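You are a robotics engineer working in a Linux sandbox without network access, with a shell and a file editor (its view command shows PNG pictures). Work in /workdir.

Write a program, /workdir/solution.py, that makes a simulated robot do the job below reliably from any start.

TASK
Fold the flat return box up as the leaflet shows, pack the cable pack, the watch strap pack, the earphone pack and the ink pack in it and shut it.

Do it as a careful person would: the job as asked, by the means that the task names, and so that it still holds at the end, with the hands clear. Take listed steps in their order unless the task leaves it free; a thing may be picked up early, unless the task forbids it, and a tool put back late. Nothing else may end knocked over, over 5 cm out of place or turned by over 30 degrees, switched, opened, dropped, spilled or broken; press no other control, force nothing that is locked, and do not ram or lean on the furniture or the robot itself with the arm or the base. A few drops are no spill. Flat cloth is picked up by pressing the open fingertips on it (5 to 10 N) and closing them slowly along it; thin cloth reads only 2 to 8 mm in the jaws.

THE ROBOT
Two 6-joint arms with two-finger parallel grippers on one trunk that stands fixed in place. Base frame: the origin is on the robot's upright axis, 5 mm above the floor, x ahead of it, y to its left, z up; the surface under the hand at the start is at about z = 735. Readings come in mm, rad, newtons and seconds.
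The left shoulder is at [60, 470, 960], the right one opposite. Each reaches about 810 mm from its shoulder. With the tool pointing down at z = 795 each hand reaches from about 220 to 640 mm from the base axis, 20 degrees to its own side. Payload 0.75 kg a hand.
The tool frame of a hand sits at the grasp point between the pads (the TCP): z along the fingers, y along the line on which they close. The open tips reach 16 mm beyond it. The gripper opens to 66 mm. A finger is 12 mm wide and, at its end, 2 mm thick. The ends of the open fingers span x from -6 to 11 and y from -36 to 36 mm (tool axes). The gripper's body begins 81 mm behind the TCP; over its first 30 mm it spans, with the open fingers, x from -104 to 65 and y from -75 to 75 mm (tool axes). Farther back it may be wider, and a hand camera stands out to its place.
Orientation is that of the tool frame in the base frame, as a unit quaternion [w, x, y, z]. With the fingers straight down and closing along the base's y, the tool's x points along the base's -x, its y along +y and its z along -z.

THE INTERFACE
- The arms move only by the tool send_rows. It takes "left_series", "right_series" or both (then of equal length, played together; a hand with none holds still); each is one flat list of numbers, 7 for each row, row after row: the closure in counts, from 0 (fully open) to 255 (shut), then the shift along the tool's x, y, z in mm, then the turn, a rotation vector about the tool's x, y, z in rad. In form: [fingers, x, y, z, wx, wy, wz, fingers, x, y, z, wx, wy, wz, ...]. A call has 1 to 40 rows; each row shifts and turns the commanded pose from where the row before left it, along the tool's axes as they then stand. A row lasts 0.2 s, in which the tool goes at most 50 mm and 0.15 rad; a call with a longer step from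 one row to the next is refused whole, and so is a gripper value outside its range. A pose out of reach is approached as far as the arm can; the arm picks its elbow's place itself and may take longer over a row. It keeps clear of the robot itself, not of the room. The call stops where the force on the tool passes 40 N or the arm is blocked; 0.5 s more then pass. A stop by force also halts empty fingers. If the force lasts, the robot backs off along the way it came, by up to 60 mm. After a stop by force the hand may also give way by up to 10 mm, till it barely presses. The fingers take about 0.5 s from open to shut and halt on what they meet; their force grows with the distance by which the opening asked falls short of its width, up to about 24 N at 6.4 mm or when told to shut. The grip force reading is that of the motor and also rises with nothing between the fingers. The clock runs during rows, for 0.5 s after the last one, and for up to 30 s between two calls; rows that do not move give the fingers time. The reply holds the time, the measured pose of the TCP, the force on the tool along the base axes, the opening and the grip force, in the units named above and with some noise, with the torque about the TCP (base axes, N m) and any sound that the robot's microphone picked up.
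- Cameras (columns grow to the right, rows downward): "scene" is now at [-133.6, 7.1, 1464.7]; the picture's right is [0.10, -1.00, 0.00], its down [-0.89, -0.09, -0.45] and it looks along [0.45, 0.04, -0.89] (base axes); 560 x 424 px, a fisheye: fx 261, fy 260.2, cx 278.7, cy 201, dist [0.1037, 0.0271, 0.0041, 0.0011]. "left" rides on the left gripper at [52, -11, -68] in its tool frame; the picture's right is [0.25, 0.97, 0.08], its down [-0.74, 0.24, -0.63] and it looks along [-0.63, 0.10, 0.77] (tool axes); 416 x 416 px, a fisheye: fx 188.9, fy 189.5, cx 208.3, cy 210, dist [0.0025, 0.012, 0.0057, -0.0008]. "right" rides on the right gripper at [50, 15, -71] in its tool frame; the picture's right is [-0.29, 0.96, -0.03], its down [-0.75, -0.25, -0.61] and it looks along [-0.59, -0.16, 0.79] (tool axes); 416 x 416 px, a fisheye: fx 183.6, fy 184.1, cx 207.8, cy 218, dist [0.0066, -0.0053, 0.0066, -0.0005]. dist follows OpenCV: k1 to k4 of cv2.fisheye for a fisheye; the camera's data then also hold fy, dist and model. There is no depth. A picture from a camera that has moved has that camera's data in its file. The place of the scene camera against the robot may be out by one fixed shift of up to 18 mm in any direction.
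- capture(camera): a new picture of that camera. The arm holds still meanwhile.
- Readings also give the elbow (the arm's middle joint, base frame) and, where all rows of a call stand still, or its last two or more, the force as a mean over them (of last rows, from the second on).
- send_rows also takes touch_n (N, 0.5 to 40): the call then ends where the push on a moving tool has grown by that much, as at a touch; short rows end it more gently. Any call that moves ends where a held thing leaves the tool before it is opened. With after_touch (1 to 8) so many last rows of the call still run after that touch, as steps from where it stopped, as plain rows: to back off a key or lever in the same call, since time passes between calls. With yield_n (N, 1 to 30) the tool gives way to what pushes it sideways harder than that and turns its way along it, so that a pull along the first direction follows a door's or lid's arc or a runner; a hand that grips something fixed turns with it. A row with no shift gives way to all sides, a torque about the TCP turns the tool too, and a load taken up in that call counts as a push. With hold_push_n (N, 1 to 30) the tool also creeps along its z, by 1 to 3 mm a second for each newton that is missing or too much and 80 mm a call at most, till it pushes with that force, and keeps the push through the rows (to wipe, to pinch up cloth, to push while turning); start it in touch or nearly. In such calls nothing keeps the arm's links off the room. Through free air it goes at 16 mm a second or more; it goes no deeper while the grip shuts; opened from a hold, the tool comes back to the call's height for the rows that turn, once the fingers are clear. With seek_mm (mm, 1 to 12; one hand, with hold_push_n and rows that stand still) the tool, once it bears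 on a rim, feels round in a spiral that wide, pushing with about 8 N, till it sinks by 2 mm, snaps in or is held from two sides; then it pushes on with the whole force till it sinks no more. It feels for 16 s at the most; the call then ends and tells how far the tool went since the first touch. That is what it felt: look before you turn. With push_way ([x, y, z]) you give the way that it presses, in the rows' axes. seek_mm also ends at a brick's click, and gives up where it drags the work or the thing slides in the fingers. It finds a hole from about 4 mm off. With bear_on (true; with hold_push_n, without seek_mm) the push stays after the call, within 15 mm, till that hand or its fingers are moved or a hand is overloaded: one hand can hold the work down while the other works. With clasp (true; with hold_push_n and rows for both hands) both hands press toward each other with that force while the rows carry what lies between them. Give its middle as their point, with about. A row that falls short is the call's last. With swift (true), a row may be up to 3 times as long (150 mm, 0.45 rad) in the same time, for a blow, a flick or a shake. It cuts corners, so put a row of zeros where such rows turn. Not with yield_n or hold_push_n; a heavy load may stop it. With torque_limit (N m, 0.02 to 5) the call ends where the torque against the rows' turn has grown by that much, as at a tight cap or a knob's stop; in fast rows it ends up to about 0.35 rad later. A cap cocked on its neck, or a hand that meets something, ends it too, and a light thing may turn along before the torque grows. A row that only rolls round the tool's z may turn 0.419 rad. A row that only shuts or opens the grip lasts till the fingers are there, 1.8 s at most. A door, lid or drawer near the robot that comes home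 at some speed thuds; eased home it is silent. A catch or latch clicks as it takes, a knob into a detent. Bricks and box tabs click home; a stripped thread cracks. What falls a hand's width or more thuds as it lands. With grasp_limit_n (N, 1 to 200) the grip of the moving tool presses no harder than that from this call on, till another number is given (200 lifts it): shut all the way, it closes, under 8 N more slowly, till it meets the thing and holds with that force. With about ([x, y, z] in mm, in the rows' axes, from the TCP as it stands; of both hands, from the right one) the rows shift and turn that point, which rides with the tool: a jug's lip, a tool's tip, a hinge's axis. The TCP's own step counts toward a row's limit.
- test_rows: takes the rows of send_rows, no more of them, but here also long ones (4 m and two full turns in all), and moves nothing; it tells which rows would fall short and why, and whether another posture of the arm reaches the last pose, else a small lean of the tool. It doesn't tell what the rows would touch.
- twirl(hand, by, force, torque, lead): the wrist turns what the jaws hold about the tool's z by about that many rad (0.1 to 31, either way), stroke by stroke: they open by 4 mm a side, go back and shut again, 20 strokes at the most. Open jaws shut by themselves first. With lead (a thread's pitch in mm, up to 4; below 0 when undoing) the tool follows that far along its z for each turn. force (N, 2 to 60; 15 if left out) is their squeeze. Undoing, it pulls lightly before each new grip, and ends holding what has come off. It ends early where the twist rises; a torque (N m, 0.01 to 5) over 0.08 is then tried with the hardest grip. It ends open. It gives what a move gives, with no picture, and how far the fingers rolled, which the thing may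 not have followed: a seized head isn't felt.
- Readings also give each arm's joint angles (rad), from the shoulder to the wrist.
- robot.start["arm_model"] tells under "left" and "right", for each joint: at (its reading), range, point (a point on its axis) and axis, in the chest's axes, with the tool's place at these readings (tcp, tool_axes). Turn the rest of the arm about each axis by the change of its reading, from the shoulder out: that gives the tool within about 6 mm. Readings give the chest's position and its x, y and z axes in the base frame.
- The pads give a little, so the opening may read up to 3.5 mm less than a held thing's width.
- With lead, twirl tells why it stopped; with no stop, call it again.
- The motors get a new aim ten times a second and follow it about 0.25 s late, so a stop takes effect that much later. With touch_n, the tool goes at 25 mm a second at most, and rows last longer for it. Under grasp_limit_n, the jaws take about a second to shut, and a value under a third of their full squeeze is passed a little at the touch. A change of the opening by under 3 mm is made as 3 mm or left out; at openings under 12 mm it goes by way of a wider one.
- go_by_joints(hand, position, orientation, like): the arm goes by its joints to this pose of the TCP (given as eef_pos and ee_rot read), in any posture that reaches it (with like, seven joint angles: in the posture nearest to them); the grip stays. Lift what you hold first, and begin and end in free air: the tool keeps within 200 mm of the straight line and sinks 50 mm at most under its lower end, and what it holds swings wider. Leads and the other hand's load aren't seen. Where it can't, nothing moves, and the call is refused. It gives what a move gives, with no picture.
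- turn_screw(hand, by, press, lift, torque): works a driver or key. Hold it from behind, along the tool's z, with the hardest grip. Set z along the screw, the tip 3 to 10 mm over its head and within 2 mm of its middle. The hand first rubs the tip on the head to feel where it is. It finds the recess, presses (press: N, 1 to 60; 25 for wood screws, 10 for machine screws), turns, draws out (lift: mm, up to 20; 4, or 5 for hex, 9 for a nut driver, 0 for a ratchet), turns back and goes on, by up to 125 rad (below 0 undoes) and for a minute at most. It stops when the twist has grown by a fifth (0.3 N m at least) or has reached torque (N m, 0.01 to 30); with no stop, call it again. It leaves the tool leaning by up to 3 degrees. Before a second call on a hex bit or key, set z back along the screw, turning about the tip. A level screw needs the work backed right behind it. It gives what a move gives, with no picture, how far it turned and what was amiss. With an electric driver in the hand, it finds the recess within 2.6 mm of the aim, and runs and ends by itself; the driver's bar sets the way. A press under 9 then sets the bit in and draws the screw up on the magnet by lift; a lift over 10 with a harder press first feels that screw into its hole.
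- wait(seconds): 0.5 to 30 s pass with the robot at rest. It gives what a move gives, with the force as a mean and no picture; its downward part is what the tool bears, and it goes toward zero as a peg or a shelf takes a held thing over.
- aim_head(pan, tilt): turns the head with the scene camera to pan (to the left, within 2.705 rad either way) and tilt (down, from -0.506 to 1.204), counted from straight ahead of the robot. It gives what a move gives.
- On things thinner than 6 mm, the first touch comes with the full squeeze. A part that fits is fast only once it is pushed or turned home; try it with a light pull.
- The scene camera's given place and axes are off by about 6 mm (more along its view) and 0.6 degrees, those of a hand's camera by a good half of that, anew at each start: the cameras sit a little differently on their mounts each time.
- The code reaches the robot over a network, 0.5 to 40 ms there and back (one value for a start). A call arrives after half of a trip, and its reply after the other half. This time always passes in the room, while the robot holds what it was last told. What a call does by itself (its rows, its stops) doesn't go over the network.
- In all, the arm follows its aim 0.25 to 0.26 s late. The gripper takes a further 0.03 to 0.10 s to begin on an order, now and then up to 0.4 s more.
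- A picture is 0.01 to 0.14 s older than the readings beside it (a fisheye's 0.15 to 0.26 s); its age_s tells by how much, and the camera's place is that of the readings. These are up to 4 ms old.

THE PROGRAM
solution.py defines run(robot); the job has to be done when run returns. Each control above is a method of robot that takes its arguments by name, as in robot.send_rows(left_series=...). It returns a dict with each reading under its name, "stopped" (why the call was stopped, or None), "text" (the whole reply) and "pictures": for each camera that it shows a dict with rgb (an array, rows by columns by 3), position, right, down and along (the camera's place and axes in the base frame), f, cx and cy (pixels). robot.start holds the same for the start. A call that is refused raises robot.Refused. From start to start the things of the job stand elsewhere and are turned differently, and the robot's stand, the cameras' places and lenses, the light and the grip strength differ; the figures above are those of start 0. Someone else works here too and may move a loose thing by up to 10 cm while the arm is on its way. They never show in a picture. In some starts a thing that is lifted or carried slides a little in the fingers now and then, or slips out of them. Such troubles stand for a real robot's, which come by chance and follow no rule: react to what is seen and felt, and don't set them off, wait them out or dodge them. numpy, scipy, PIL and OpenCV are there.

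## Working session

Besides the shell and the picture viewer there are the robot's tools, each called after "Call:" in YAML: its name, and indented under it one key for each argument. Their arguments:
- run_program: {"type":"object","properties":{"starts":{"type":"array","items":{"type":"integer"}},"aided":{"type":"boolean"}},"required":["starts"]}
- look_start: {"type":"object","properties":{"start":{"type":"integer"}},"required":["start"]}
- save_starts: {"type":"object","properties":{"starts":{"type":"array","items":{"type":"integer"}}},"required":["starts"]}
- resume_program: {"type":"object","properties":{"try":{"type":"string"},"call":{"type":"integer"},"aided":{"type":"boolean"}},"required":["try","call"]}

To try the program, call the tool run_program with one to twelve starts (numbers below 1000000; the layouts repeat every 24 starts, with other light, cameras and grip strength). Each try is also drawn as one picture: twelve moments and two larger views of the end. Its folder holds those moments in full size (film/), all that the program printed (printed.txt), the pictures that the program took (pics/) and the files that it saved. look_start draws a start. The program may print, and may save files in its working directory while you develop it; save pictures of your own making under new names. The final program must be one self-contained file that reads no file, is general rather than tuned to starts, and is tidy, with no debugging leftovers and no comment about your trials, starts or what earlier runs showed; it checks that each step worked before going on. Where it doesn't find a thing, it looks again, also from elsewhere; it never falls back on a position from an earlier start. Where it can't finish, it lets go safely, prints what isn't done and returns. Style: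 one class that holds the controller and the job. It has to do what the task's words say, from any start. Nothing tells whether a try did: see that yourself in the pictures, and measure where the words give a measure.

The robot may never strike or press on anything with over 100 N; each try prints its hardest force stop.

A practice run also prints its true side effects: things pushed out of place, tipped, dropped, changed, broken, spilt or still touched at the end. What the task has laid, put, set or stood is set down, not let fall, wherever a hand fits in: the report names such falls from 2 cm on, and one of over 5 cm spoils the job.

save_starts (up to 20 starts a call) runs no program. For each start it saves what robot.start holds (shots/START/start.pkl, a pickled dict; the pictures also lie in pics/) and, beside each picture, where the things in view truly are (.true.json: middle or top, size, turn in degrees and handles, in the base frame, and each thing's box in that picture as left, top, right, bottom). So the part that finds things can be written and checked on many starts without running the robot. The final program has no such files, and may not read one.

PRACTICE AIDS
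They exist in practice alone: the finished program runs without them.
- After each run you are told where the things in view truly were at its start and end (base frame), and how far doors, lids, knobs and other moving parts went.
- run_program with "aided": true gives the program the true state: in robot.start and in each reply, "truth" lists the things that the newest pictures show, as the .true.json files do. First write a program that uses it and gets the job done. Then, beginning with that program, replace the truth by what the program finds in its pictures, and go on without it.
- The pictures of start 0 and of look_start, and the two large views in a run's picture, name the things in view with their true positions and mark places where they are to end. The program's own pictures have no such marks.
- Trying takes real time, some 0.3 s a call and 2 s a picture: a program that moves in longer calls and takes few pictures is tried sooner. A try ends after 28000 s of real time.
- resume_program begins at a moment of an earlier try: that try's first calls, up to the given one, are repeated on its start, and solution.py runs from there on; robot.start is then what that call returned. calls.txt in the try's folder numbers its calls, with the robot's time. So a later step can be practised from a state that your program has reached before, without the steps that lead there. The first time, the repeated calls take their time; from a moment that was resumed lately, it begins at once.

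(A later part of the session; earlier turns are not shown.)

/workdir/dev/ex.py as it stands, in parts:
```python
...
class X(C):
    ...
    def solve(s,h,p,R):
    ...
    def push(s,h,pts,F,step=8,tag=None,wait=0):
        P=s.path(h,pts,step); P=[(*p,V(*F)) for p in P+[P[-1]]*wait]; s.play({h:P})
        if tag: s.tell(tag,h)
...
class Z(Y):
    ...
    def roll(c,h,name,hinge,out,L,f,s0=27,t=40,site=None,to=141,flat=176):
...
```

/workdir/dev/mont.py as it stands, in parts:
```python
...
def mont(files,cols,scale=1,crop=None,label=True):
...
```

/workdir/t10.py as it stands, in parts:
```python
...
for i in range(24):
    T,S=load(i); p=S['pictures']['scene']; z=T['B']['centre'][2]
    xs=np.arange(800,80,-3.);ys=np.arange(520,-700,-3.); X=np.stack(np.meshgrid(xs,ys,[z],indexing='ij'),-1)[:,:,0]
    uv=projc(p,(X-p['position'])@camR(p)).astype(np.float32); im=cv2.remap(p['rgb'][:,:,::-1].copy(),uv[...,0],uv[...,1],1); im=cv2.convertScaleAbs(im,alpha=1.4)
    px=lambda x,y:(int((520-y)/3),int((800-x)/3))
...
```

```bash
mkdir -p /workdir/src; cd /workdir/src; cat > 0_head.py <<'E'
"""Folds the flat return box, puts the four packs in it and shuts it.

Lengths are mm, forces N, joint angles rad and all other angles degrees.
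The box frame lies under the middle of the base: x to the right side, y to the lid, z up.
"""
import re
from collections import namedtuple

import cv2
import numpy as np
from scipy.ndimage import map_coordinates
from scipy.spatial.transform import Rotation

RIGHT, LEFT, SCENE = "right", "left", "scene"
HANDS = (RIGHT, LEFT)
MIRROR = {RIGHT: 1, LEFT: -1}
EX, EY, UP = np.eye(3)
ZERO = np.zeros(3)

# The gripper: fingertips beyond the TCP, widest opening, and points of its body from the fingertips.
TIP, WIDE = 16.0, 66.0
BODY = np.array([(0, 0, 0), (0, 0, -50), (-104, 20, -105), (-104, -20, -105), (70, 0, -90),
                 (0, 75, -97), (0, -75, -97), (0, 0, -150), (0, 0, -216)], float)
JOINTS = [0, 1, 3, 4, 5, 6]
STIFFNESS = np.array([70, 320, 227, 25, 130, 10.0])  # N m / rad
FRICTION = np.array([2.5, 9.5, 9.5, 5, 3, 3.5]) / 1000  # rad by which a joint trails its command

# What a hand is to do: the point between its fingertips, its axes, its opening and its push.
Aim = namedtuple("Aim", "tip axes gap force", defaults=(ZERO,))
Panel = namedtuple("Panel", "parent hinge out outline")

CARD = 3.0
SIDE_X, WALL_Y, EAR_Y, LID_X = 86.5, 69.0, 65.6, 82.2
WALL, WALL_TOP, LID = 45.2, 6.5, 127.8


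def cut_blank():
    """The panels of the flat blank, each after the panel that it is hinged on."""
    def whole(half):
        return half + [(-x, y) for x, y in half[::-1]]

    panels = {
        "base": (None, (0, 0), (0, 1), whole([(86.5, -69), (86.5, 69)])),
        "front wall": ("base", (0, -69), (0, -1), whole([(87.7, -114.2), (87.7, -69)])),
        "wall top": ("front wall", (0, -114.2), (0, -1), whole([(83.5, -120.7), (83.5, -114.2)])),
        "inner wall": ("wall top", (0, -120.7), (0, -1), whole(
            [(31, -165.3), (33, -168.3), (62, -168.3), (64, -165.3), (80.5, -165.3), (83.2, -120.7)])),
        "back wall": ("base", (0, 69), (0, 1), whole([(86.5, 69), (86.5, 114.2)])),
        "lid": ("back wall", (0, 114.2), (0, 1), whole([(82.2, 114.2), (82.2, 242)])),
        "flap": ("lid", (0, 242), (0, 1), whole([(77.5, 242), (65.3, 279)])),
    }
    pairs = {
        "side": ("base", (86.5, 0), (1, 0), [(86.5, -65.6), (131.5, -65.6), (131.5, 65.6), (86.5, 65.6)]),
        "front ear": ("side", (110, -65.6), (0, -1),
                      [(89.3, -65.6), (89.3, -125.4), (120.3, -125.4), (129.6, -106), (129.7, -65.6)]),
        "back ear": ("side", (110, 65.6), (0, 1),
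                     [(129.7, 65.6), (129.6, 98.5), (120.3, 118.3), (89.3, 118.3), (89.3, 65.6)]),
        "wing": ("lid", (82.2, 180), (1, 0), [(82.2, 120), (90, 123), (97, 127.5), (103, 134),
                                              (111.3, 146), (119, 161), (119, 221), (82.2, 235.5)]),
    }
    for name, (parent, hinge, out, outline) in pairs.items():
        for side, sign in MIRROR.items():
            flip = np.array([sign, 1])
            panels[f"{side} {name}"] = (f"{side} side" if parent == "side" else parent,
                                        hinge * flip, out * flip, (outline * flip)[::sign])
    return {name: Panel(parent, np.r_[hinge, CARD / 2], np.r_[out, 0.0], np.array(outline, float))
            for name, (parent, hinge, out, outline) in panels.items()}


PANELS = cut_blank()
NAMES = list(PANELS)

# The estimate that all pictures refine. For an arm: joint offsets, shift and tilt of its base,
# shift and turn of its camera. Then the scene camera's shift and turn, the box and its folds.
SLOTS = {RIGHT: slice(0, 17), LEFT: slice(17, 34), SCENE: slice(34, 40)}
BOX_X, BOX_Y, BOX_Z, BOX_YAW = range(40, 44)
FOLD = {name: 44 + i for i, name in enumerate(NAMES[1:])}
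ARM_DOUBT = [.03, .02, .02, .06, .04, .06, 5, 5, 2, .008, .008, 2.5, 2.5, 2.5, .004, .004, .004]
FIRST_DOUBT = 2 * ARM_DOUBT + [10] * 3 + [.008] * 3 + [30, 30, 15, 10] + [.2] * len(FOLD)


def vec(*values):
    return np.array(values, float)


def norm(v):
    return np.linalg.norm(v, axis=-1)


def unit(v):
    return v / (norm(v)[..., None] + 1e-12)


def sin(angle):
    return np.sin(np.radians(angle))


def cos(angle):
    return np.cos(np.radians(angle))


def bearing(x, y):
    return np.degrees(np.arctan2(y, x))


def wrap(angle, period=360):
    return (angle + period / 2) % period - period / 2


def rotation(vector):
    return cv2.Rodrigues(np.asarray(vector, float))[0]


def rotation_vector(matrix):
    return Rotation.from_matrix(matrix).as_rotvec()


def turn(axis, angle):
    return rotation(axis * np.radians(angle))


def tool(along, closing):
    """Tool axes from the way that the fingers point and the line on which they close."""
    z = unit(along)
    y = unit(closing - z * (z @ closing))
    return np.c_[np.cross(y, z), y, z]


def leaning(closing, lean=ZERO):
    """Tool axes with the fingers down and the gripper leaning along `lean` by its length in degrees."""
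    return tool(-unit(lean) * sin(norm(lean)) - UP * cos(norm(lean)), closing)


def project(picture, points):
    """Pixels of points that are given in the axes of a fisheye camera."""
    radius = np.hypot(points[..., 0], points[..., 1]) + 1e-9
    angle = np.arctan2(radius, points[..., 2])
    scale = angle * np.polyval([*picture["dist"][::-1], 1], angle ** 2) / radius
    return points[..., :2] * scale[..., None] * (picture["f"], picture["fy"]) + (picture["cx"], picture["cy"])


def sample(image, pixels):
    return map_coordinates(image, [pixels[..., 1], pixels[..., 0]], order=1)


def require(condition, complaint):
    if not condition:
        raise RuntimeError(complaint)


class BoxPacker:
    """The controller of both arms, what the cameras know of the box, and the job."""

    def __init__(self, robot):
        self.robot = robot
        self.reply = robot.start
        self.state = np.zeros(len(FIRST_DOUBT))
        self.doubt = np.diag(np.square(FIRST_DOUBT))
        self.measure_arms()
        self.trace_outlines()
        self.lead = {hand: np.zeros((2, 6)) for hand in HANDS}
        self.way = {hand: np.zeros(6) for hand in HANDS}
        self.wanted = {hand: self.joints(hand) for hand in HANDS}
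        self.aim = {hand: Aim(*self.pose(hand), WIDE) for hand in HANDS}
        self.command = {hand: self.reading(hand) for hand in HANDS}

E
cat > 1_arms.py <<'E'
    # ---------------------------------------------------------------- kinematics

    def measure_arms(self):
        models = self.reply["arm_model"]
        self.shoulder = {hand: np.add(models[hand]["point"][1], self.reply["chest position"]) for hand in HANDS}
        model = models[RIGHT]
        upper, fore, hand = np.diff([model["point"][i] for i in (1, 3, 5)] + [model["tcp"]], axis=0)
        self.links = norm(upper), norm(fore), norm(hand) + TIP
        self.crank = np.arccos(unit(upper)[2]) - model["at"][1]
        self.limits = np.array(model["range"])[JOINTS]

    def chain(self, hand, q):
        """Fingertip, tool axes, and a point and the axis of each joint, for an arm without errors."""
        sign = MIRROR[hand]
        plane = rotation(UP * sign * q[0])
        fore = plane @ rotation(EY * (q[1] + q[2])) @ rotation(UP * sign * q[3])
        axes = fore @ rotation(EY * q[4]) @ rotation(UP * sign * q[5])
        shoulder = self.shoulder[hand]
        elbow = shoulder + self.links[0] * plane @ vec(np.sin(q[1] + self.crank), 0, np.cos(q[1] + self.crank))
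        wrist = elbow + self.links[1] * fore[:, 2]
        return (wrist + self.links[2] * axes[:, 2], axes, np.array([shoulder, shoulder, elbow, wrist, wrist, wrist]),
                np.array([sign * UP, plane[:, 1], plane[:, 1], sign * fore[:, 2], fore[:, 1], sign * axes[:, 2]]))

    def forward(self, hand, q, errors):
        """Where the fingertips and the tool axes truly are at these joint readings."""
        tip, axes = self.chain(hand, q + errors[:6])[:2]
        tilt = rotation([*errors[9:11], 0])
        return self.shoulder[hand] + errors[6:9] + tilt @ (tip - self.shoulder[hand]), tilt @ axes

    def inverse(self, hand, aim):
        """The joint readings at which the hand truly meets an aim; out of reach, the arm is straight."""
        errors, sign = self.state[SLOTS[hand]], MIRROR[hand]
        upper, fore, length = self.links
        tilt = rotation([*errors[9:11], 0])
        axes = tilt.T @ aim.axes
        wrist = tilt.T @ (aim.tip - self.shoulder[hand] - errors[6:9]) - length * axes[:, 2]
        swing = np.arctan2(wrist[1], wrist[0])
        bend = np.arccos(np.clip((wrist @ wrist - upper ** 2 - fore ** 2) / (2 * upper * fore), -1, 1))
        pitch = np.arccos(unit(wrist)[2]) - np.arctan2(fore * np.sin(bend), upper + fore * np.cos(bend))
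        rest = (rotation(UP * swing) @ rotation(EY * (pitch + bend))).T @ axes
        return vec(sign * swing, pitch - self.crank, bend + self.crank, sign * np.arctan2(rest[1, 2], rest[0, 2]),
                   np.arccos(np.clip(rest[2, 2], -1, 1)), sign * np.arctan2(rest[2, 1], -rest[2, 0])) - errors[:6]

    def reading(self, hand):
        w, x, y, z = self.reply[f"{hand}_ee_rot"]
        axes = Rotation.from_quat([x, y, z, w]).as_matrix()
        return Aim(self.reply[f"{hand}_eef_pos"] + TIP * axes[:, 2], axes, self.gap(hand))

    def gap(self, hand):
        return self.reply[f"{hand}_finger_gap"]

    def joints(self, hand):
        """The joint readings, refined by the finer reading of the tool's place."""
        q = np.array(self.reply[f"{hand}_joint angles"])[JOINTS]
        tip, axes, points, ways = self.chain(hand, q)
        tcp = tip - TIP * axes[:, 2]
        slope = np.cross(ways, tcp - points)
        return q + np.linalg.solve(slope @ slope.T + 180 ** 2 * np.eye(6), slope @ (self.reply[f"{hand}_eef_pos"] - tcp))

    def pose(self, hand):
        return self.forward(hand, self.joints(hand), self.state[SLOTS[hand]])

    def ease(self, hand, aims):
        """How freely an arm passes through some aims; below zero it doesn't."""
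        q = np.unwrap([self.inverse(hand, aim) for aim in aims], axis=0)
        body = np.array([aim.tip + BODY @ aim.axes.T for aim in aims])
        other = self.aim[LEFT if hand == RIGHT else RIGHT]
        apart = norm(body[:, :, None] - (other.tip + BODY @ other.axes.T))
        margins = [self.limits[:, 1] - q - .03, q - self.limits[:, 0] - .03, (q[:, 2] - .45) / 2, q[:, 4] - .25,
                   (norm(body[:, -1, :2] - self.shoulder[hand][:2]) - 170) / 200,
                   np.maximum(body[..., 0] - 165, body[..., 2] - 865) / 150, (apart - 60) / 300]
        return min(.3, *(np.min(margin) for margin in margins)) - .005 * np.abs(q[:, 5]).max()

    def easiest(self, hand, aims_of, options=(1, -1)):
        """The option whose aims the arm passes most freely; by default, one of the gripper's two ways round."""
        scores = [self.ease(hand, aims_of(option)) for option in options]
        require(max(scores) > -.1, f"the {hand} arm doesn't reach there")
        return options[int(np.argmax(scores))]

    # ---------------------------------------------------------------- motion

    def call(self, control, **arguments):
        reply = getattr(self.robot, control)(**arguments)
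        if "time_s" in reply:
            self.reply = reply
        return reply

    def compensate(self, hand, aim):
        """The command under which the soft joints come to rest at an aim and press with its force."""
        q = self.inverse(hand, aim)
        require(np.abs(q - self.wanted[hand]).max() < 1.2, f"the {hand} wrist would have to flip")
        tip, axes, points, ways = self.chain(hand, q)
        torque = np.cross(ways, tip - points) @ aim.force / 1000
        masses = .81 * points[2] + .6 * points[3] + .6 * (tip - 116 * axes[:, 2]) - 2.01 * points[1]
        load = 9.81e-3 * norm(masses[:2]) - torque[1]
        back, ahead = self.lead[hand] + [-FRICTION, FRICTION]
        back[1] -= max(0, .0028 * load - FRICTION[1])
        self.way[hand] = np.clip(self.way[hand] + (q - self.wanted[hand]) / .001, -1, 1)
        self.wanted[hand], self.aim[hand] = q, aim
        lead = back + (ahead - back) * (self.way[hand] + 1) / 2
        return Aim(*self.chain(hand, q + torque / STIFFNESS + lead)[:2], aim.gap)

    @staticmethod
    def steps_needed(start, end, step, swing):
        angle = norm(rotation_vector(start.axes.T @ end.axes))
        return int(max(norm(end.tip - start.tip) / step, angle / swing, norm(end.force - start.force) / 8.5)) + 1

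    @staticmethod
    def between(start, end, count):
        swing = rotation_vector(start.axes.T @ end.axes)
        return [Aim(start.tip + (end.tip - start.tip) * part, start.axes @ rotation(swing * part),
                    start.gap + (end.gap - start.gap) * part, start.force + (end.force - start.force) * part)
                for part in np.arange(1, count + 1) / count]

    def line(self, hand, aims, step=8):
        """A row of aims, at most `step` apart, from the hand's last aim through the given ones."""
        path = [self.aim[hand]]
        for aim in aims:
            path += self.between(path[-1], aim, self.steps_needed(path[-1], aim, step, .11))
        return path[1:]

    def series(self, hand, commands):
        numbers = []
        for new in commands:
            old, self.command[hand] = self.command[hand], new
            shift = old.axes.T @ (new.tip - old.tip - TIP * (new.axes - old.axes)[:, 2])
            numbers += [np.clip(255 * (1 - new.gap / WIDE), 0, 255), *shift, *rotation_vector(old.axes.T @ new.axes)]
        return [float(number) for number in numbers]

    def play(self, paths, holding=False, pressing=False, **options):
        """Plays a path of aims for one hand or both.

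        Card that gives way in the jaws stops a call like a lost load, so the path is taken up again,
        unless the hand was `holding` something and is now empty. Only `pressing` may end by force.
        """
        count = max(map(len, paths.values()))
        todo = {hand: [self.compensate(hand, aim) for aim in path + path[-1:] * (count - len(path))]
                for hand, path in paths.items()}
        stops = 0
        while stops < 8 and all(todo.values()):
            rows = {hand: [self.command[hand]] for hand in todo}
            for commands in zip(*todo.values()):
                pairs = list(zip(rows.values(), commands))
                parts = max(self.steps_needed(done[-1], new, 46, .148) for done, new in pairs)
                for done, new in pairs:
                    done += self.between(done[-1], new, parts)
            reply = self.call("send_rows", **options,
                              **{f"{hand}_series": self.series(hand, rows[hand][1:41]) for hand in rows})
            if not reply["stopped"]:
                todo = {hand: rows[hand][41:] for hand in rows}
                continue
            stops += 1
            row = re.search(r"in row (\d+)", reply["text"])
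            todo = {hand: done[int(row[1]) + 1 if row else 41:] or done[-1:] for hand, done in rows.items()}
            todo = {hand: todo.get(hand, [self.command[hand]] * max(map(len, todo.values()))) for hand in HANDS}
            self.command = {hand: self.reading(hand)._replace(gap=todo[hand][0].gap) for hand in HANDS}
            gave_way = "left the tool" in reply["text"]
            if not gave_way or holding and min(map(self.gap, paths)) < holding:
                for hand in paths:
                    self.wanted[hand], self.aim[hand] = self.joints(hand), Aim(*self.pose(hand), todo[hand][0].gap)
                require(pressing, "it slipped from the fingers" if gave_way else "a hand ran into something")
                return
        for hand in paths:
            require(norm(self.pose(hand)[0] - self.aim[hand].tip) < 30, f"the {hand} hand fell short of its aim")

    def go(self, hand, *aims, step=8, rest=0, **options):
        path = self.line(hand, aims, step)
        self.play({hand: path + path[-1:] * rest}, **options)

    def shifted(self, hand, shift):
        aim = self.aim[hand]
        return Aim(aim.tip + shift, aim.axes, aim.gap)

    def grip(self, hand, gap, **options):
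        self.go(hand, self.aim[hand]._replace(gap=gap), rest=1, **options)
        return self.gap(hand)

    def settle(self, hand, tolerance=1.0):
        """In free air: learns by how much the joints trail their commands, and makes up for it."""
        for _ in range(2):
            if norm(self.pose(hand)[0] - self.aim[hand].tip) < tolerance:
                return
            short = np.clip(self.wanted[hand] - self.joints(hand), -.015, .015)
            way = self.way[hand]
            self.lead[hand] += (.65 + .15 * np.outer((-1, 1), np.sign(way))) * short * (np.abs(way) > .9)
            self.lead[hand] = np.clip(self.lead[hand], -.02, .02)
            self.way[hand] = np.where(np.abs(short) > .001, np.sign(short), way)
            self.go(hand, self.aim[hand])

    def travel(self, hand, aim, height=None):
        """Rises above the box, swings across by the joints and comes straight down on an aim."""
        start = self.shifted(hand, ZERO)
        level = self.state[BOX_Z] + (height or max(90, self.box_height() + 45))
        first, last = (end._replace(tip=vec(*end.tip[:2], max(end.tip[2], level))) for end in (start, aim))
        path = self.line(hand, [start, self.shifted(hand, 4 * UP), first], 25) if start.tip[2] < level else [start]
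        q0, q1 = self.inverse(hand, first), self.inverse(hand, last)
        for q in np.linspace(q0, q1, int(np.max(np.abs(q1 - q0) / [.07, .07, .09, .1, .1, .13])) + 2)[1:]:
            tip, axes = self.forward(hand, q, self.state[SLOTS[hand]])
            path.append(Aim(vec(*tip[:2], max(tip[2], level)), axes, aim.gap))
        return path + self.between(last, aim, self.steps_needed(last, aim, 15, .11))

    def fly(self, hand, aim, height=None, **options):
        self.play({hand: self.travel(hand, aim, height)}, **options)

E
cat > 2_sight.py <<'E'
    # ---------------------------------------------------------------- the box in the pictures

    def trace_outlines(self):
        """Points along each panel's edges, their outward normals, and a map of the flat blank."""
        points, normals, owners, inner = [], [], [], []
        self.flat = np.zeros((len(NAMES), 1200, 600), np.uint8)
        for index, panel in enumerate(PANELS.values()):
            cv2.fillPoly(self.flat[index], [np.int32(np.round((panel.outline + (150, 300)) * 2))], 1)
            for a, b in zip(panel.outline, np.roll(panel.outline, -1, 0)):
                count = int(norm(b - a) / 5) + 1
                points += [vec(*(a + (b - a) * k / count), 0) for k in range(count)]
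                normals += [unit(vec(b[1] - a[1], a[0] - b[0], 0))] * count
                owners += [index] * count
                inner += [k > 0 for k in range(count)]
        self.edge, self.outward, self.owner, self.mid_edge = map(np.array, (points, normals, owners, inner))
        self.moved_by = np.eye(len(NAMES), dtype=bool)
        for index, name in enumerate(NAMES[1:], 1):
            self.moved_by[index] |= self.moved_by[NAMES.index(PANELS[name].parent)]

    @staticmethod
    def frames(state):
        """For each panel, the turn and shift that take it from the flat blank to where it is."""
        turns, shifts = [turn(UP, state[BOX_YAW])], [state[BOX_X:BOX_YAW]]
        for name, slot in FOLD.items():
            parent, hinge, out, _ = PANELS[name]
            fold, index = turn(vec(out[1], -out[0], 0), state[slot]), NAMES.index(parent)
            turns.append(turns[index] @ fold)
            shifts.append(shifts[index] + turns[index] @ (hinge - fold @ hinge))
        return np.array(turns), np.array(shifts)

    def outline(self, state, offset):
        turns, shifts = self.frames(state)
        return np.einsum("nij,nj->ni", turns[self.owner], self.edge + offset) + shifts[self.owner]

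    def box_height(self):
        return self.outline(self.state, CARD * UP)[:, 2].max() - self.state[BOX_Z]

    def capture(self, camera):
        """A picture, with its pixels sorted into card, table and neither."""
        picture = dict(self.call("capture", camera=camera)["pictures"][camera], camera=camera)
        left, _, right = np.linalg.svd(np.c_[picture["right"], picture["down"], picture["along"]])
        picture["mount"] = np.array(picture["position"]), left @ right
        if camera != SCENE:
            picture["joints"] = self.joints(camera)
            tip, axes = self.chain(camera, picture["joints"])[:2]
            picture["mount"] = axes.T @ (picture["position"] - tip), axes.T @ left @ right
        return self.sort_pixels(picture)

    @staticmethod
    def sort_pixels(picture):
        red, green, blue = cv2.split(cv2.GaussianBlur(picture["rgb"].astype(np.float32), (0, 0), .7) + 3)
        warmth, yellow = np.log(red / green), np.log(green / blue)
        cool, warm = (warmth < -.15) & (green > 55), (warmth > .08) & (warmth < .45) & (yellow > .12) & (red > 55)
        table_warmth, table_light = (np.median(warmth[cool]), np.median(green[cool])) if cool.any() else (-.3, 100)
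        card_warmth = np.median(warmth[warm]) if warm.any() else .2
        share = (warmth - table_warmth) / (card_warmth - table_warmth)
        picture["table"] = np.float32((share < .33) & (green > .33 * table_light))
        picture["card"] = np.float32((share > .75) & (warmth < card_warmth + .25) & (yellow > .1) & (red > 22))
        excess = green - red * np.exp(-card_warmth)
        picture["tableness"] = excess / (table_light * (1 - np.exp(table_warmth - card_warmth)))
        return picture

    def camera(self, picture, state):
        """Where a picture was truly taken from, and the camera's axes."""
        errors = state[SLOTS[picture["camera"]]]
        place, axes = picture["mount"][0] + errors[-6:-3], rotation(errors[-3:]) @ picture["mount"][1]
        if picture["camera"] == SCENE:
            return place, axes
        tip, tool_axes = self.forward(picture["camera"], picture["joints"], errors)
        return tip + tool_axes @ place, tool_axes @ axes

    def pixels(self, picture, points, state):
        place, axes = self.camera(picture, state)
        return project(picture, (points - place) @ axes)

    def silhouette(self, picture, state):
        corners = np.int32(8 * self.pixels(picture, self.outline(state, CARD / 2 * UP), state).clip(-2000, 2000))
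        mask = np.zeros(picture["card"].shape, np.uint8)
        for index in range(len(NAMES)):
            cv2.fillPoly(mask, [corners[self.owner == index]], 1, shift=3)
        return mask

    def overlap(self, picture, state):
        """Card pixels less table pixels under the box's silhouette."""
        mask = self.silhouette(picture, state) > 0
        return picture["card"][mask].sum() - picture["table"][mask].sum()

    def climb(self, pictures, state, spreads):
        """Searches some slots of the state for the best overlap, in ever smaller strides."""
        def score(trial):
            strain = sum(((trial[slot] - start[slot]) / spread) ** 2 for slot, spread in spreads.items())
            return sum(self.overlap(p, trial) * (3 if p["camera"] == SCENE else 1) for p in pictures) - 12 * strain

        start = state
        best = score(state)
        for stride in (2, 1, .5, .25):
            for _ in range(6):
                before = best
                for slot, spread in spreads.items():
                    for sign in (1, -1):
                        trial = state.copy()
                        trial[slot] += sign * stride * spread
                        value = score(trial)
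                        if value > best:
                            best, state = value, trial
                            break
                if best == before:
                    break
        return state

    def hidden(self, place, points, state):
        """Whether the sight lines through some points meet the box."""
        hit = np.zeros(len(points), bool)
        for flat, axes, shift in zip(self.flat, *self.frames(state)):
            eye, rays = (place - shift) @ axes, (points - place) @ axes
            for level in (0, CARD / 2, CARD):
                reach = (level - eye[2]) / (rays[:, 2] + 1e-9)
                x, y = np.int32(np.clip((eye[:2] + rays[:, :2] * reach[:, None] + (150, 300)) * 2 + .5, 0, (599, 1199))).T
                hit |= (flat[y, x] > 0) & (reach > 0)
        return hit

    def contour(self, picture, state):
        """The edge points on the silhouette: their panels, places, pixels, outward ways and slopes."""
        place, axes = self.camera(picture, state)
        turns = self.frames(state)[0][self.owner]
        middle = self.outline(state, CARD / 2 * UP)
        outward = np.einsum("nij,nj->ni", turns, self.outward)
        across = unit(np.cross(np.cross(turns[:, :, 2], outward), middle - place))
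        across *= np.sign(np.sum(across * outward, 1))[:, None]
        points = middle + CARD / 2 * turns[:, :, 2] * np.sign(np.sum(across * turns[:, :, 2], 1))[:, None]
        pixel_size = norm(points - place)[:, None] / picture["f"]
        keep = self.mid_edge & (unit(points - place) @ axes[:, 2] > .35)
        for clearance in (.7 + 0 * pixel_size, 3 * pixel_size):
            keep[keep] = ~self.hidden(place, (points + across * clearance)[keep], state)
        points, across = points[keep], across[keep]
        pixels = project(picture, (points - place) @ axes)
        along = project(picture, (points + np.cross(across, unit(points - place)) - place) @ axes) - pixels
        ways = unit(along[:, ::-1] * (1, -1))
        scale = np.sum((project(picture, (points + across - place) @ axes) - pixels) * ways, 1)[:, None]
        return self.owner[keep], points, pixels, ways * np.sign(scale), across * np.abs(scale)

    @staticmethod
    def find_edges(picture, pixels, ways, reach):
        """How far out from each pixel card gives way to table, and where it does so at all."""
        offsets = np.arange(-reach - 2.5, reach + 2.6, .5)
        lines = pixels[:, None] + offsets[:, None] * ways[:, None]
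        card, table, level = (sample(picture[kind], lines) for kind in ("card", "table", "tableness"))
        rise = (level[:, 7:-3] - level[:, 3:-7]) * (card[:, :-10] > .5) * (table[:, 10:] > .5)
        best = np.argmax(rise / (1 + (offsets[5:-5] / reach) ** 2), 1)
        rows = np.arange(len(pixels))
        weights = np.diff(level[rows[:, None], best[:, None] + np.arange(11)]).clip(1e-4) ** 2
        return offsets[best] + weights @ (np.arange(10) / 2 + .25) / weights.sum(1), rise[rows, best] > .12

    def sightings(self, picture, state, reach):
        """Misses of the silhouette in pixels, and their slopes by the state and by the camera's pose."""
        owners, points, pixels, ways, slopes = self.contour(picture, state)
        misses, found = self.find_edges(picture, pixels, ways, reach)
        owners, points, slopes = owners[found], points[found], slopes[found]
        place, axes = self.camera(picture, state)
        by_camera = -np.c_[slopes, np.cross(points - place, slopes)]
        by_state = np.zeros((len(points), len(state)))
        for slot in range(len(state))[SLOTS[picture["camera"]]]:
            new_place, new_axes = self.camera(picture, state + 1e-5 * np.eye(len(state))[slot])
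            by_state[:, slot] = by_camera @ np.r_[new_place - place, rotation_vector(new_axes @ axes.T)] / 1e-5
        by_state[:, BOX_X:BOX_YAW] = slopes
        for index, (panel, axes, shift) in enumerate(zip(PANELS.values(), *self.frames(state))):
            axis = axes @ np.cross(panel.out, UP) if panel.parent else UP
            swing = np.cross(points - shift - axes @ panel.hinge, slopes) @ np.radians(axis)
            by_state[:, BOX_YAW + index] = swing * self.moved_by[owners, index]
        return misses[found], by_state, by_camera * [.3, .3, .3, .0015, .0015, .0015]

    def refine(self, pictures, state):
        """An iterated Kalman update by the silhouette's edges; each picture's pose may be off a little."""
        size, extra = len(state), 6 * len(pictures)
        prior = np.eye(size + extra)
        prior[:size, :size] = np.linalg.inv(self.doubt)
        for reach in (12, 8, 5, 3, 3):
            misses, slopes = [], []
            for index, picture in enumerate(pictures):
                miss, by_state, by_pose = self.sightings(picture, state, reach)
                misses.append(miss)
                slopes.append(np.c_[by_state, np.kron(np.eye(len(pictures))[index], by_pose)])
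            misses, slopes = np.concatenate(misses), np.concatenate(slopes)
            pull = prior @ np.r_[self.state - state, np.zeros(extra)]
            step = np.zeros(size + extra)
            for tolerance in .5 + .4 * reach * .65 ** np.arange(9):
                weighted = slopes.T / (1 + ((misses - slopes @ step) / tolerance) ** 2) ** 2 / .8 ** 2
                step = np.linalg.solve(prior + weighted @ slopes, pull + weighted @ misses)
            state = state + step[:size]
        return state, np.linalg.inv(prior + weighted @ slopes)[:size, :size]

    def agreement(self, pictures, state):
        """How many points of the silhouette the pictures confirm, and how many they contradict."""
        confirmed = contradicted = 0
        for picture in pictures:
            pixels, ways = self.contour(picture, state)[2:4]
            misses, found = self.find_edges(picture, pixels, ways, 3)
            confirmed += np.sum(found & (np.abs(misses) < 1.5))
            inside, outside = pixels - 3 * ways, pixels + 3 * ways
            covered = sample(np.float32(self.silhouette(picture, state)), pixels - 5 * ways) > .9
            contradicted += np.sum(covered & (sample(picture["table"], inside) > .5)
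                                   | (sample(picture["card"], outside) > .5))
        return confirmed, contradicted

E
cd ..; cat > build.sh <<'E'
#!/bin/bash
cd /workdir; cat src/[0-9]*.py > dev/sol.py
E
chmod +x build.sh; ./build.sh
cat > t11.py <<'E'
import sys,pickle,time; sys.path.insert(0,'dev')
from sol import *; from mont import mont
np.set_printoptions(precision=2,suppress=True,linewidth=200)
class Fake:
    def capture(s,camera): return {'pictures':{camera:s.pic}}
def overlay(c,p,state,sc=2):
    im=cv2.resize(p['rgb'][:,:,::-1].copy(),None,fx=sc,fy=sc,interpolation=cv2.INTER_CUBIC)
    o,P,px,w,sl=c.contour(p,state); m,f=c.find_edges(p,px,w,3)
    for a,mm,ff in zip(px,m,f): cv2.circle(im,tuple(np.int32((a+.5)*sc*8-4)),8,(0,255,0) if ff and abs(mm)<1 else (0,0,255) if ff else (255,0,255),-1,cv2.LINE_AA,3)
    return im
if __name__=='__main__':
  for run in('004_start4','004_start9'):
    L=pickle.load(open(f'runs/{run}/log.pkl','rb')); r=Fake(); r.start=L[0][1]; c=BoxPacker(r)
    b=[t for t in r.start['truth'] if t['name']=='flat return box'][0]; c.state[40:44]=*b['centre'],b['yaw']; c.state[40:44]+=(10,-10,6,2); print(b['centre'],b['yaw'])
    H=[];I=[];S=[]
    for l in L:
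        if l[0]!='pic': continue
        c.reply=l[3]; r.pic=l[2]; t=time.time(); p=c.capture(l[1]); st=c.state; h=l[1]
        if h not in [x[0] for x in H]: st=c.climb([p],st,{40:15,41:15,43:4})
        st,D=c.refine([p],st); a=c.agreement([p],st); c.state,c.doubt=st,D; H.append((h,st.copy(),p)); S.append('%s%d/%d'%(h[0],*a))
    print(' '.join(S),round(time.time()-t,2)); print(c.state[:17]*([1000]*6+[1]*3+[1000]*2+[1]*3+[1000]*3),c.state[17:34]*([1000]*6+[1]*3+[1000]*2+[1]*3+[1000]*3),c.state[34:],sep='\n')
    rng=np.random.default_rng(0)
    for h in HANDS:
        Q=[c.inverse(h,Aim(vec(rng.uniform(270,450),rng.uniform(-400,-80) if h==RIGHT else rng.uniform(-100,50),740),leaning(unit(rng.normal(size=3)*(1,1,0)),rng.normal(size=3)*(20,20,0)))) for _ in range(40)]
        T=lambda s:np.array([turn(UP,s[43]).T@(c.forward(h,q,s[SLOTS[h]])[0]-s[40:43]) for q in Q]); X=[x[1] for x in H if x[0]==h]
        print(h,[np.sqrt(((T(X[k])-T(c.state))**2).mean(0)).round(1) for k in(0,2,4,7,11,16)])
    pickle.dump((c.state,H),open(f'v/{run}.pkl','wb'))
  cv2.imwrite('v/a.png',mont([overlay(c,H[k][2],c.state) for k in(3,-1)],2))
E
python3 t11.py
```

```text
[315.0, -120.0, 736.0] -89.0
r135/15 r124/7 r122/7 r99/0 r132/10 r145/1 r177/0 r187/0 r194/2 r109/1 r141/5 r118/3 r86/3 r148/1 r167/0 r136/5 r89/1 r103/7 r147/3 r152/1 r154/2 r133/8 r157/4 r208/0 r137/0 r127/0 r139/0 r159/0 r133/1 r163/3 r113/13 r162/6 r154/6 r125/0 r125/0 r118/0 r128/0 r201/0 r156/0 r120/6 r177/0 r157/6 r82/19 r162/5 r166/2 s180/0 l175/0 l167/0 l189/0 l153/0 l159/0 l155/0 l0/0 l142/0 l201/0 l178/0 l163/4 l130/0 l178/0 l181/0 l143/8 l163/0 l0/0 l95/0 l226/0 l170/0 s180/0 0.14
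[  3.24   5.28  -7.03   8.41 -19.31  54.36  -2.37  -1.22  -0.64   4.88  -0.48   2.62  -2.29  -0.45  -2.54   0.18   0.75]
[ -9.24   7.57  -4.35  12.69  15.17 -33.4    0.2   -0.35   0.85  -1.68  -2.86   0.23   1.1    2.75   4.71   4.8    0.02]
[   9.64    5.05   -1.96   -0.      0.      0.    316.41 -118.98  734.39  -88.87    0.21    0.05    0.02    0.04   -0.04   -0.2     0.08   -0.02   -0.31   -0.28   -0.22   -0.06    0.04    0.03]Traceback (most recent call last):
  File "/workdir/t11.py", line 24, in <module>
    Q=[c.inverse(h,Aim(vec(rng.uniform(270,450),rng.uniform(-400,-80) if h==RIGHT else rng.uniform(-100,50),740),leaning(unit(rng.normal(size=3)*(1,1,0)),rng.normal(size=3)*(20,20,0)))) for _ in range(40)]
                   ~~~^^^^^^^^^^^^^^^^^^^^^^^^^^^^^^^^^^^^^^^^^^^^^^^^^^^^^^^^^^^^^^^^^^^^^^^^^^^^^^^^^^^^^^^^^^^^^^^^^^^^^^^^^^^^^^^^^^^^^^^^^^^^^^^^^^^^^^^^^^^^^^^^^^^^^^^^^^^^^^^^^^
TypeError: Aim.__new__() missing 1 required positional argument: 'gap'
```

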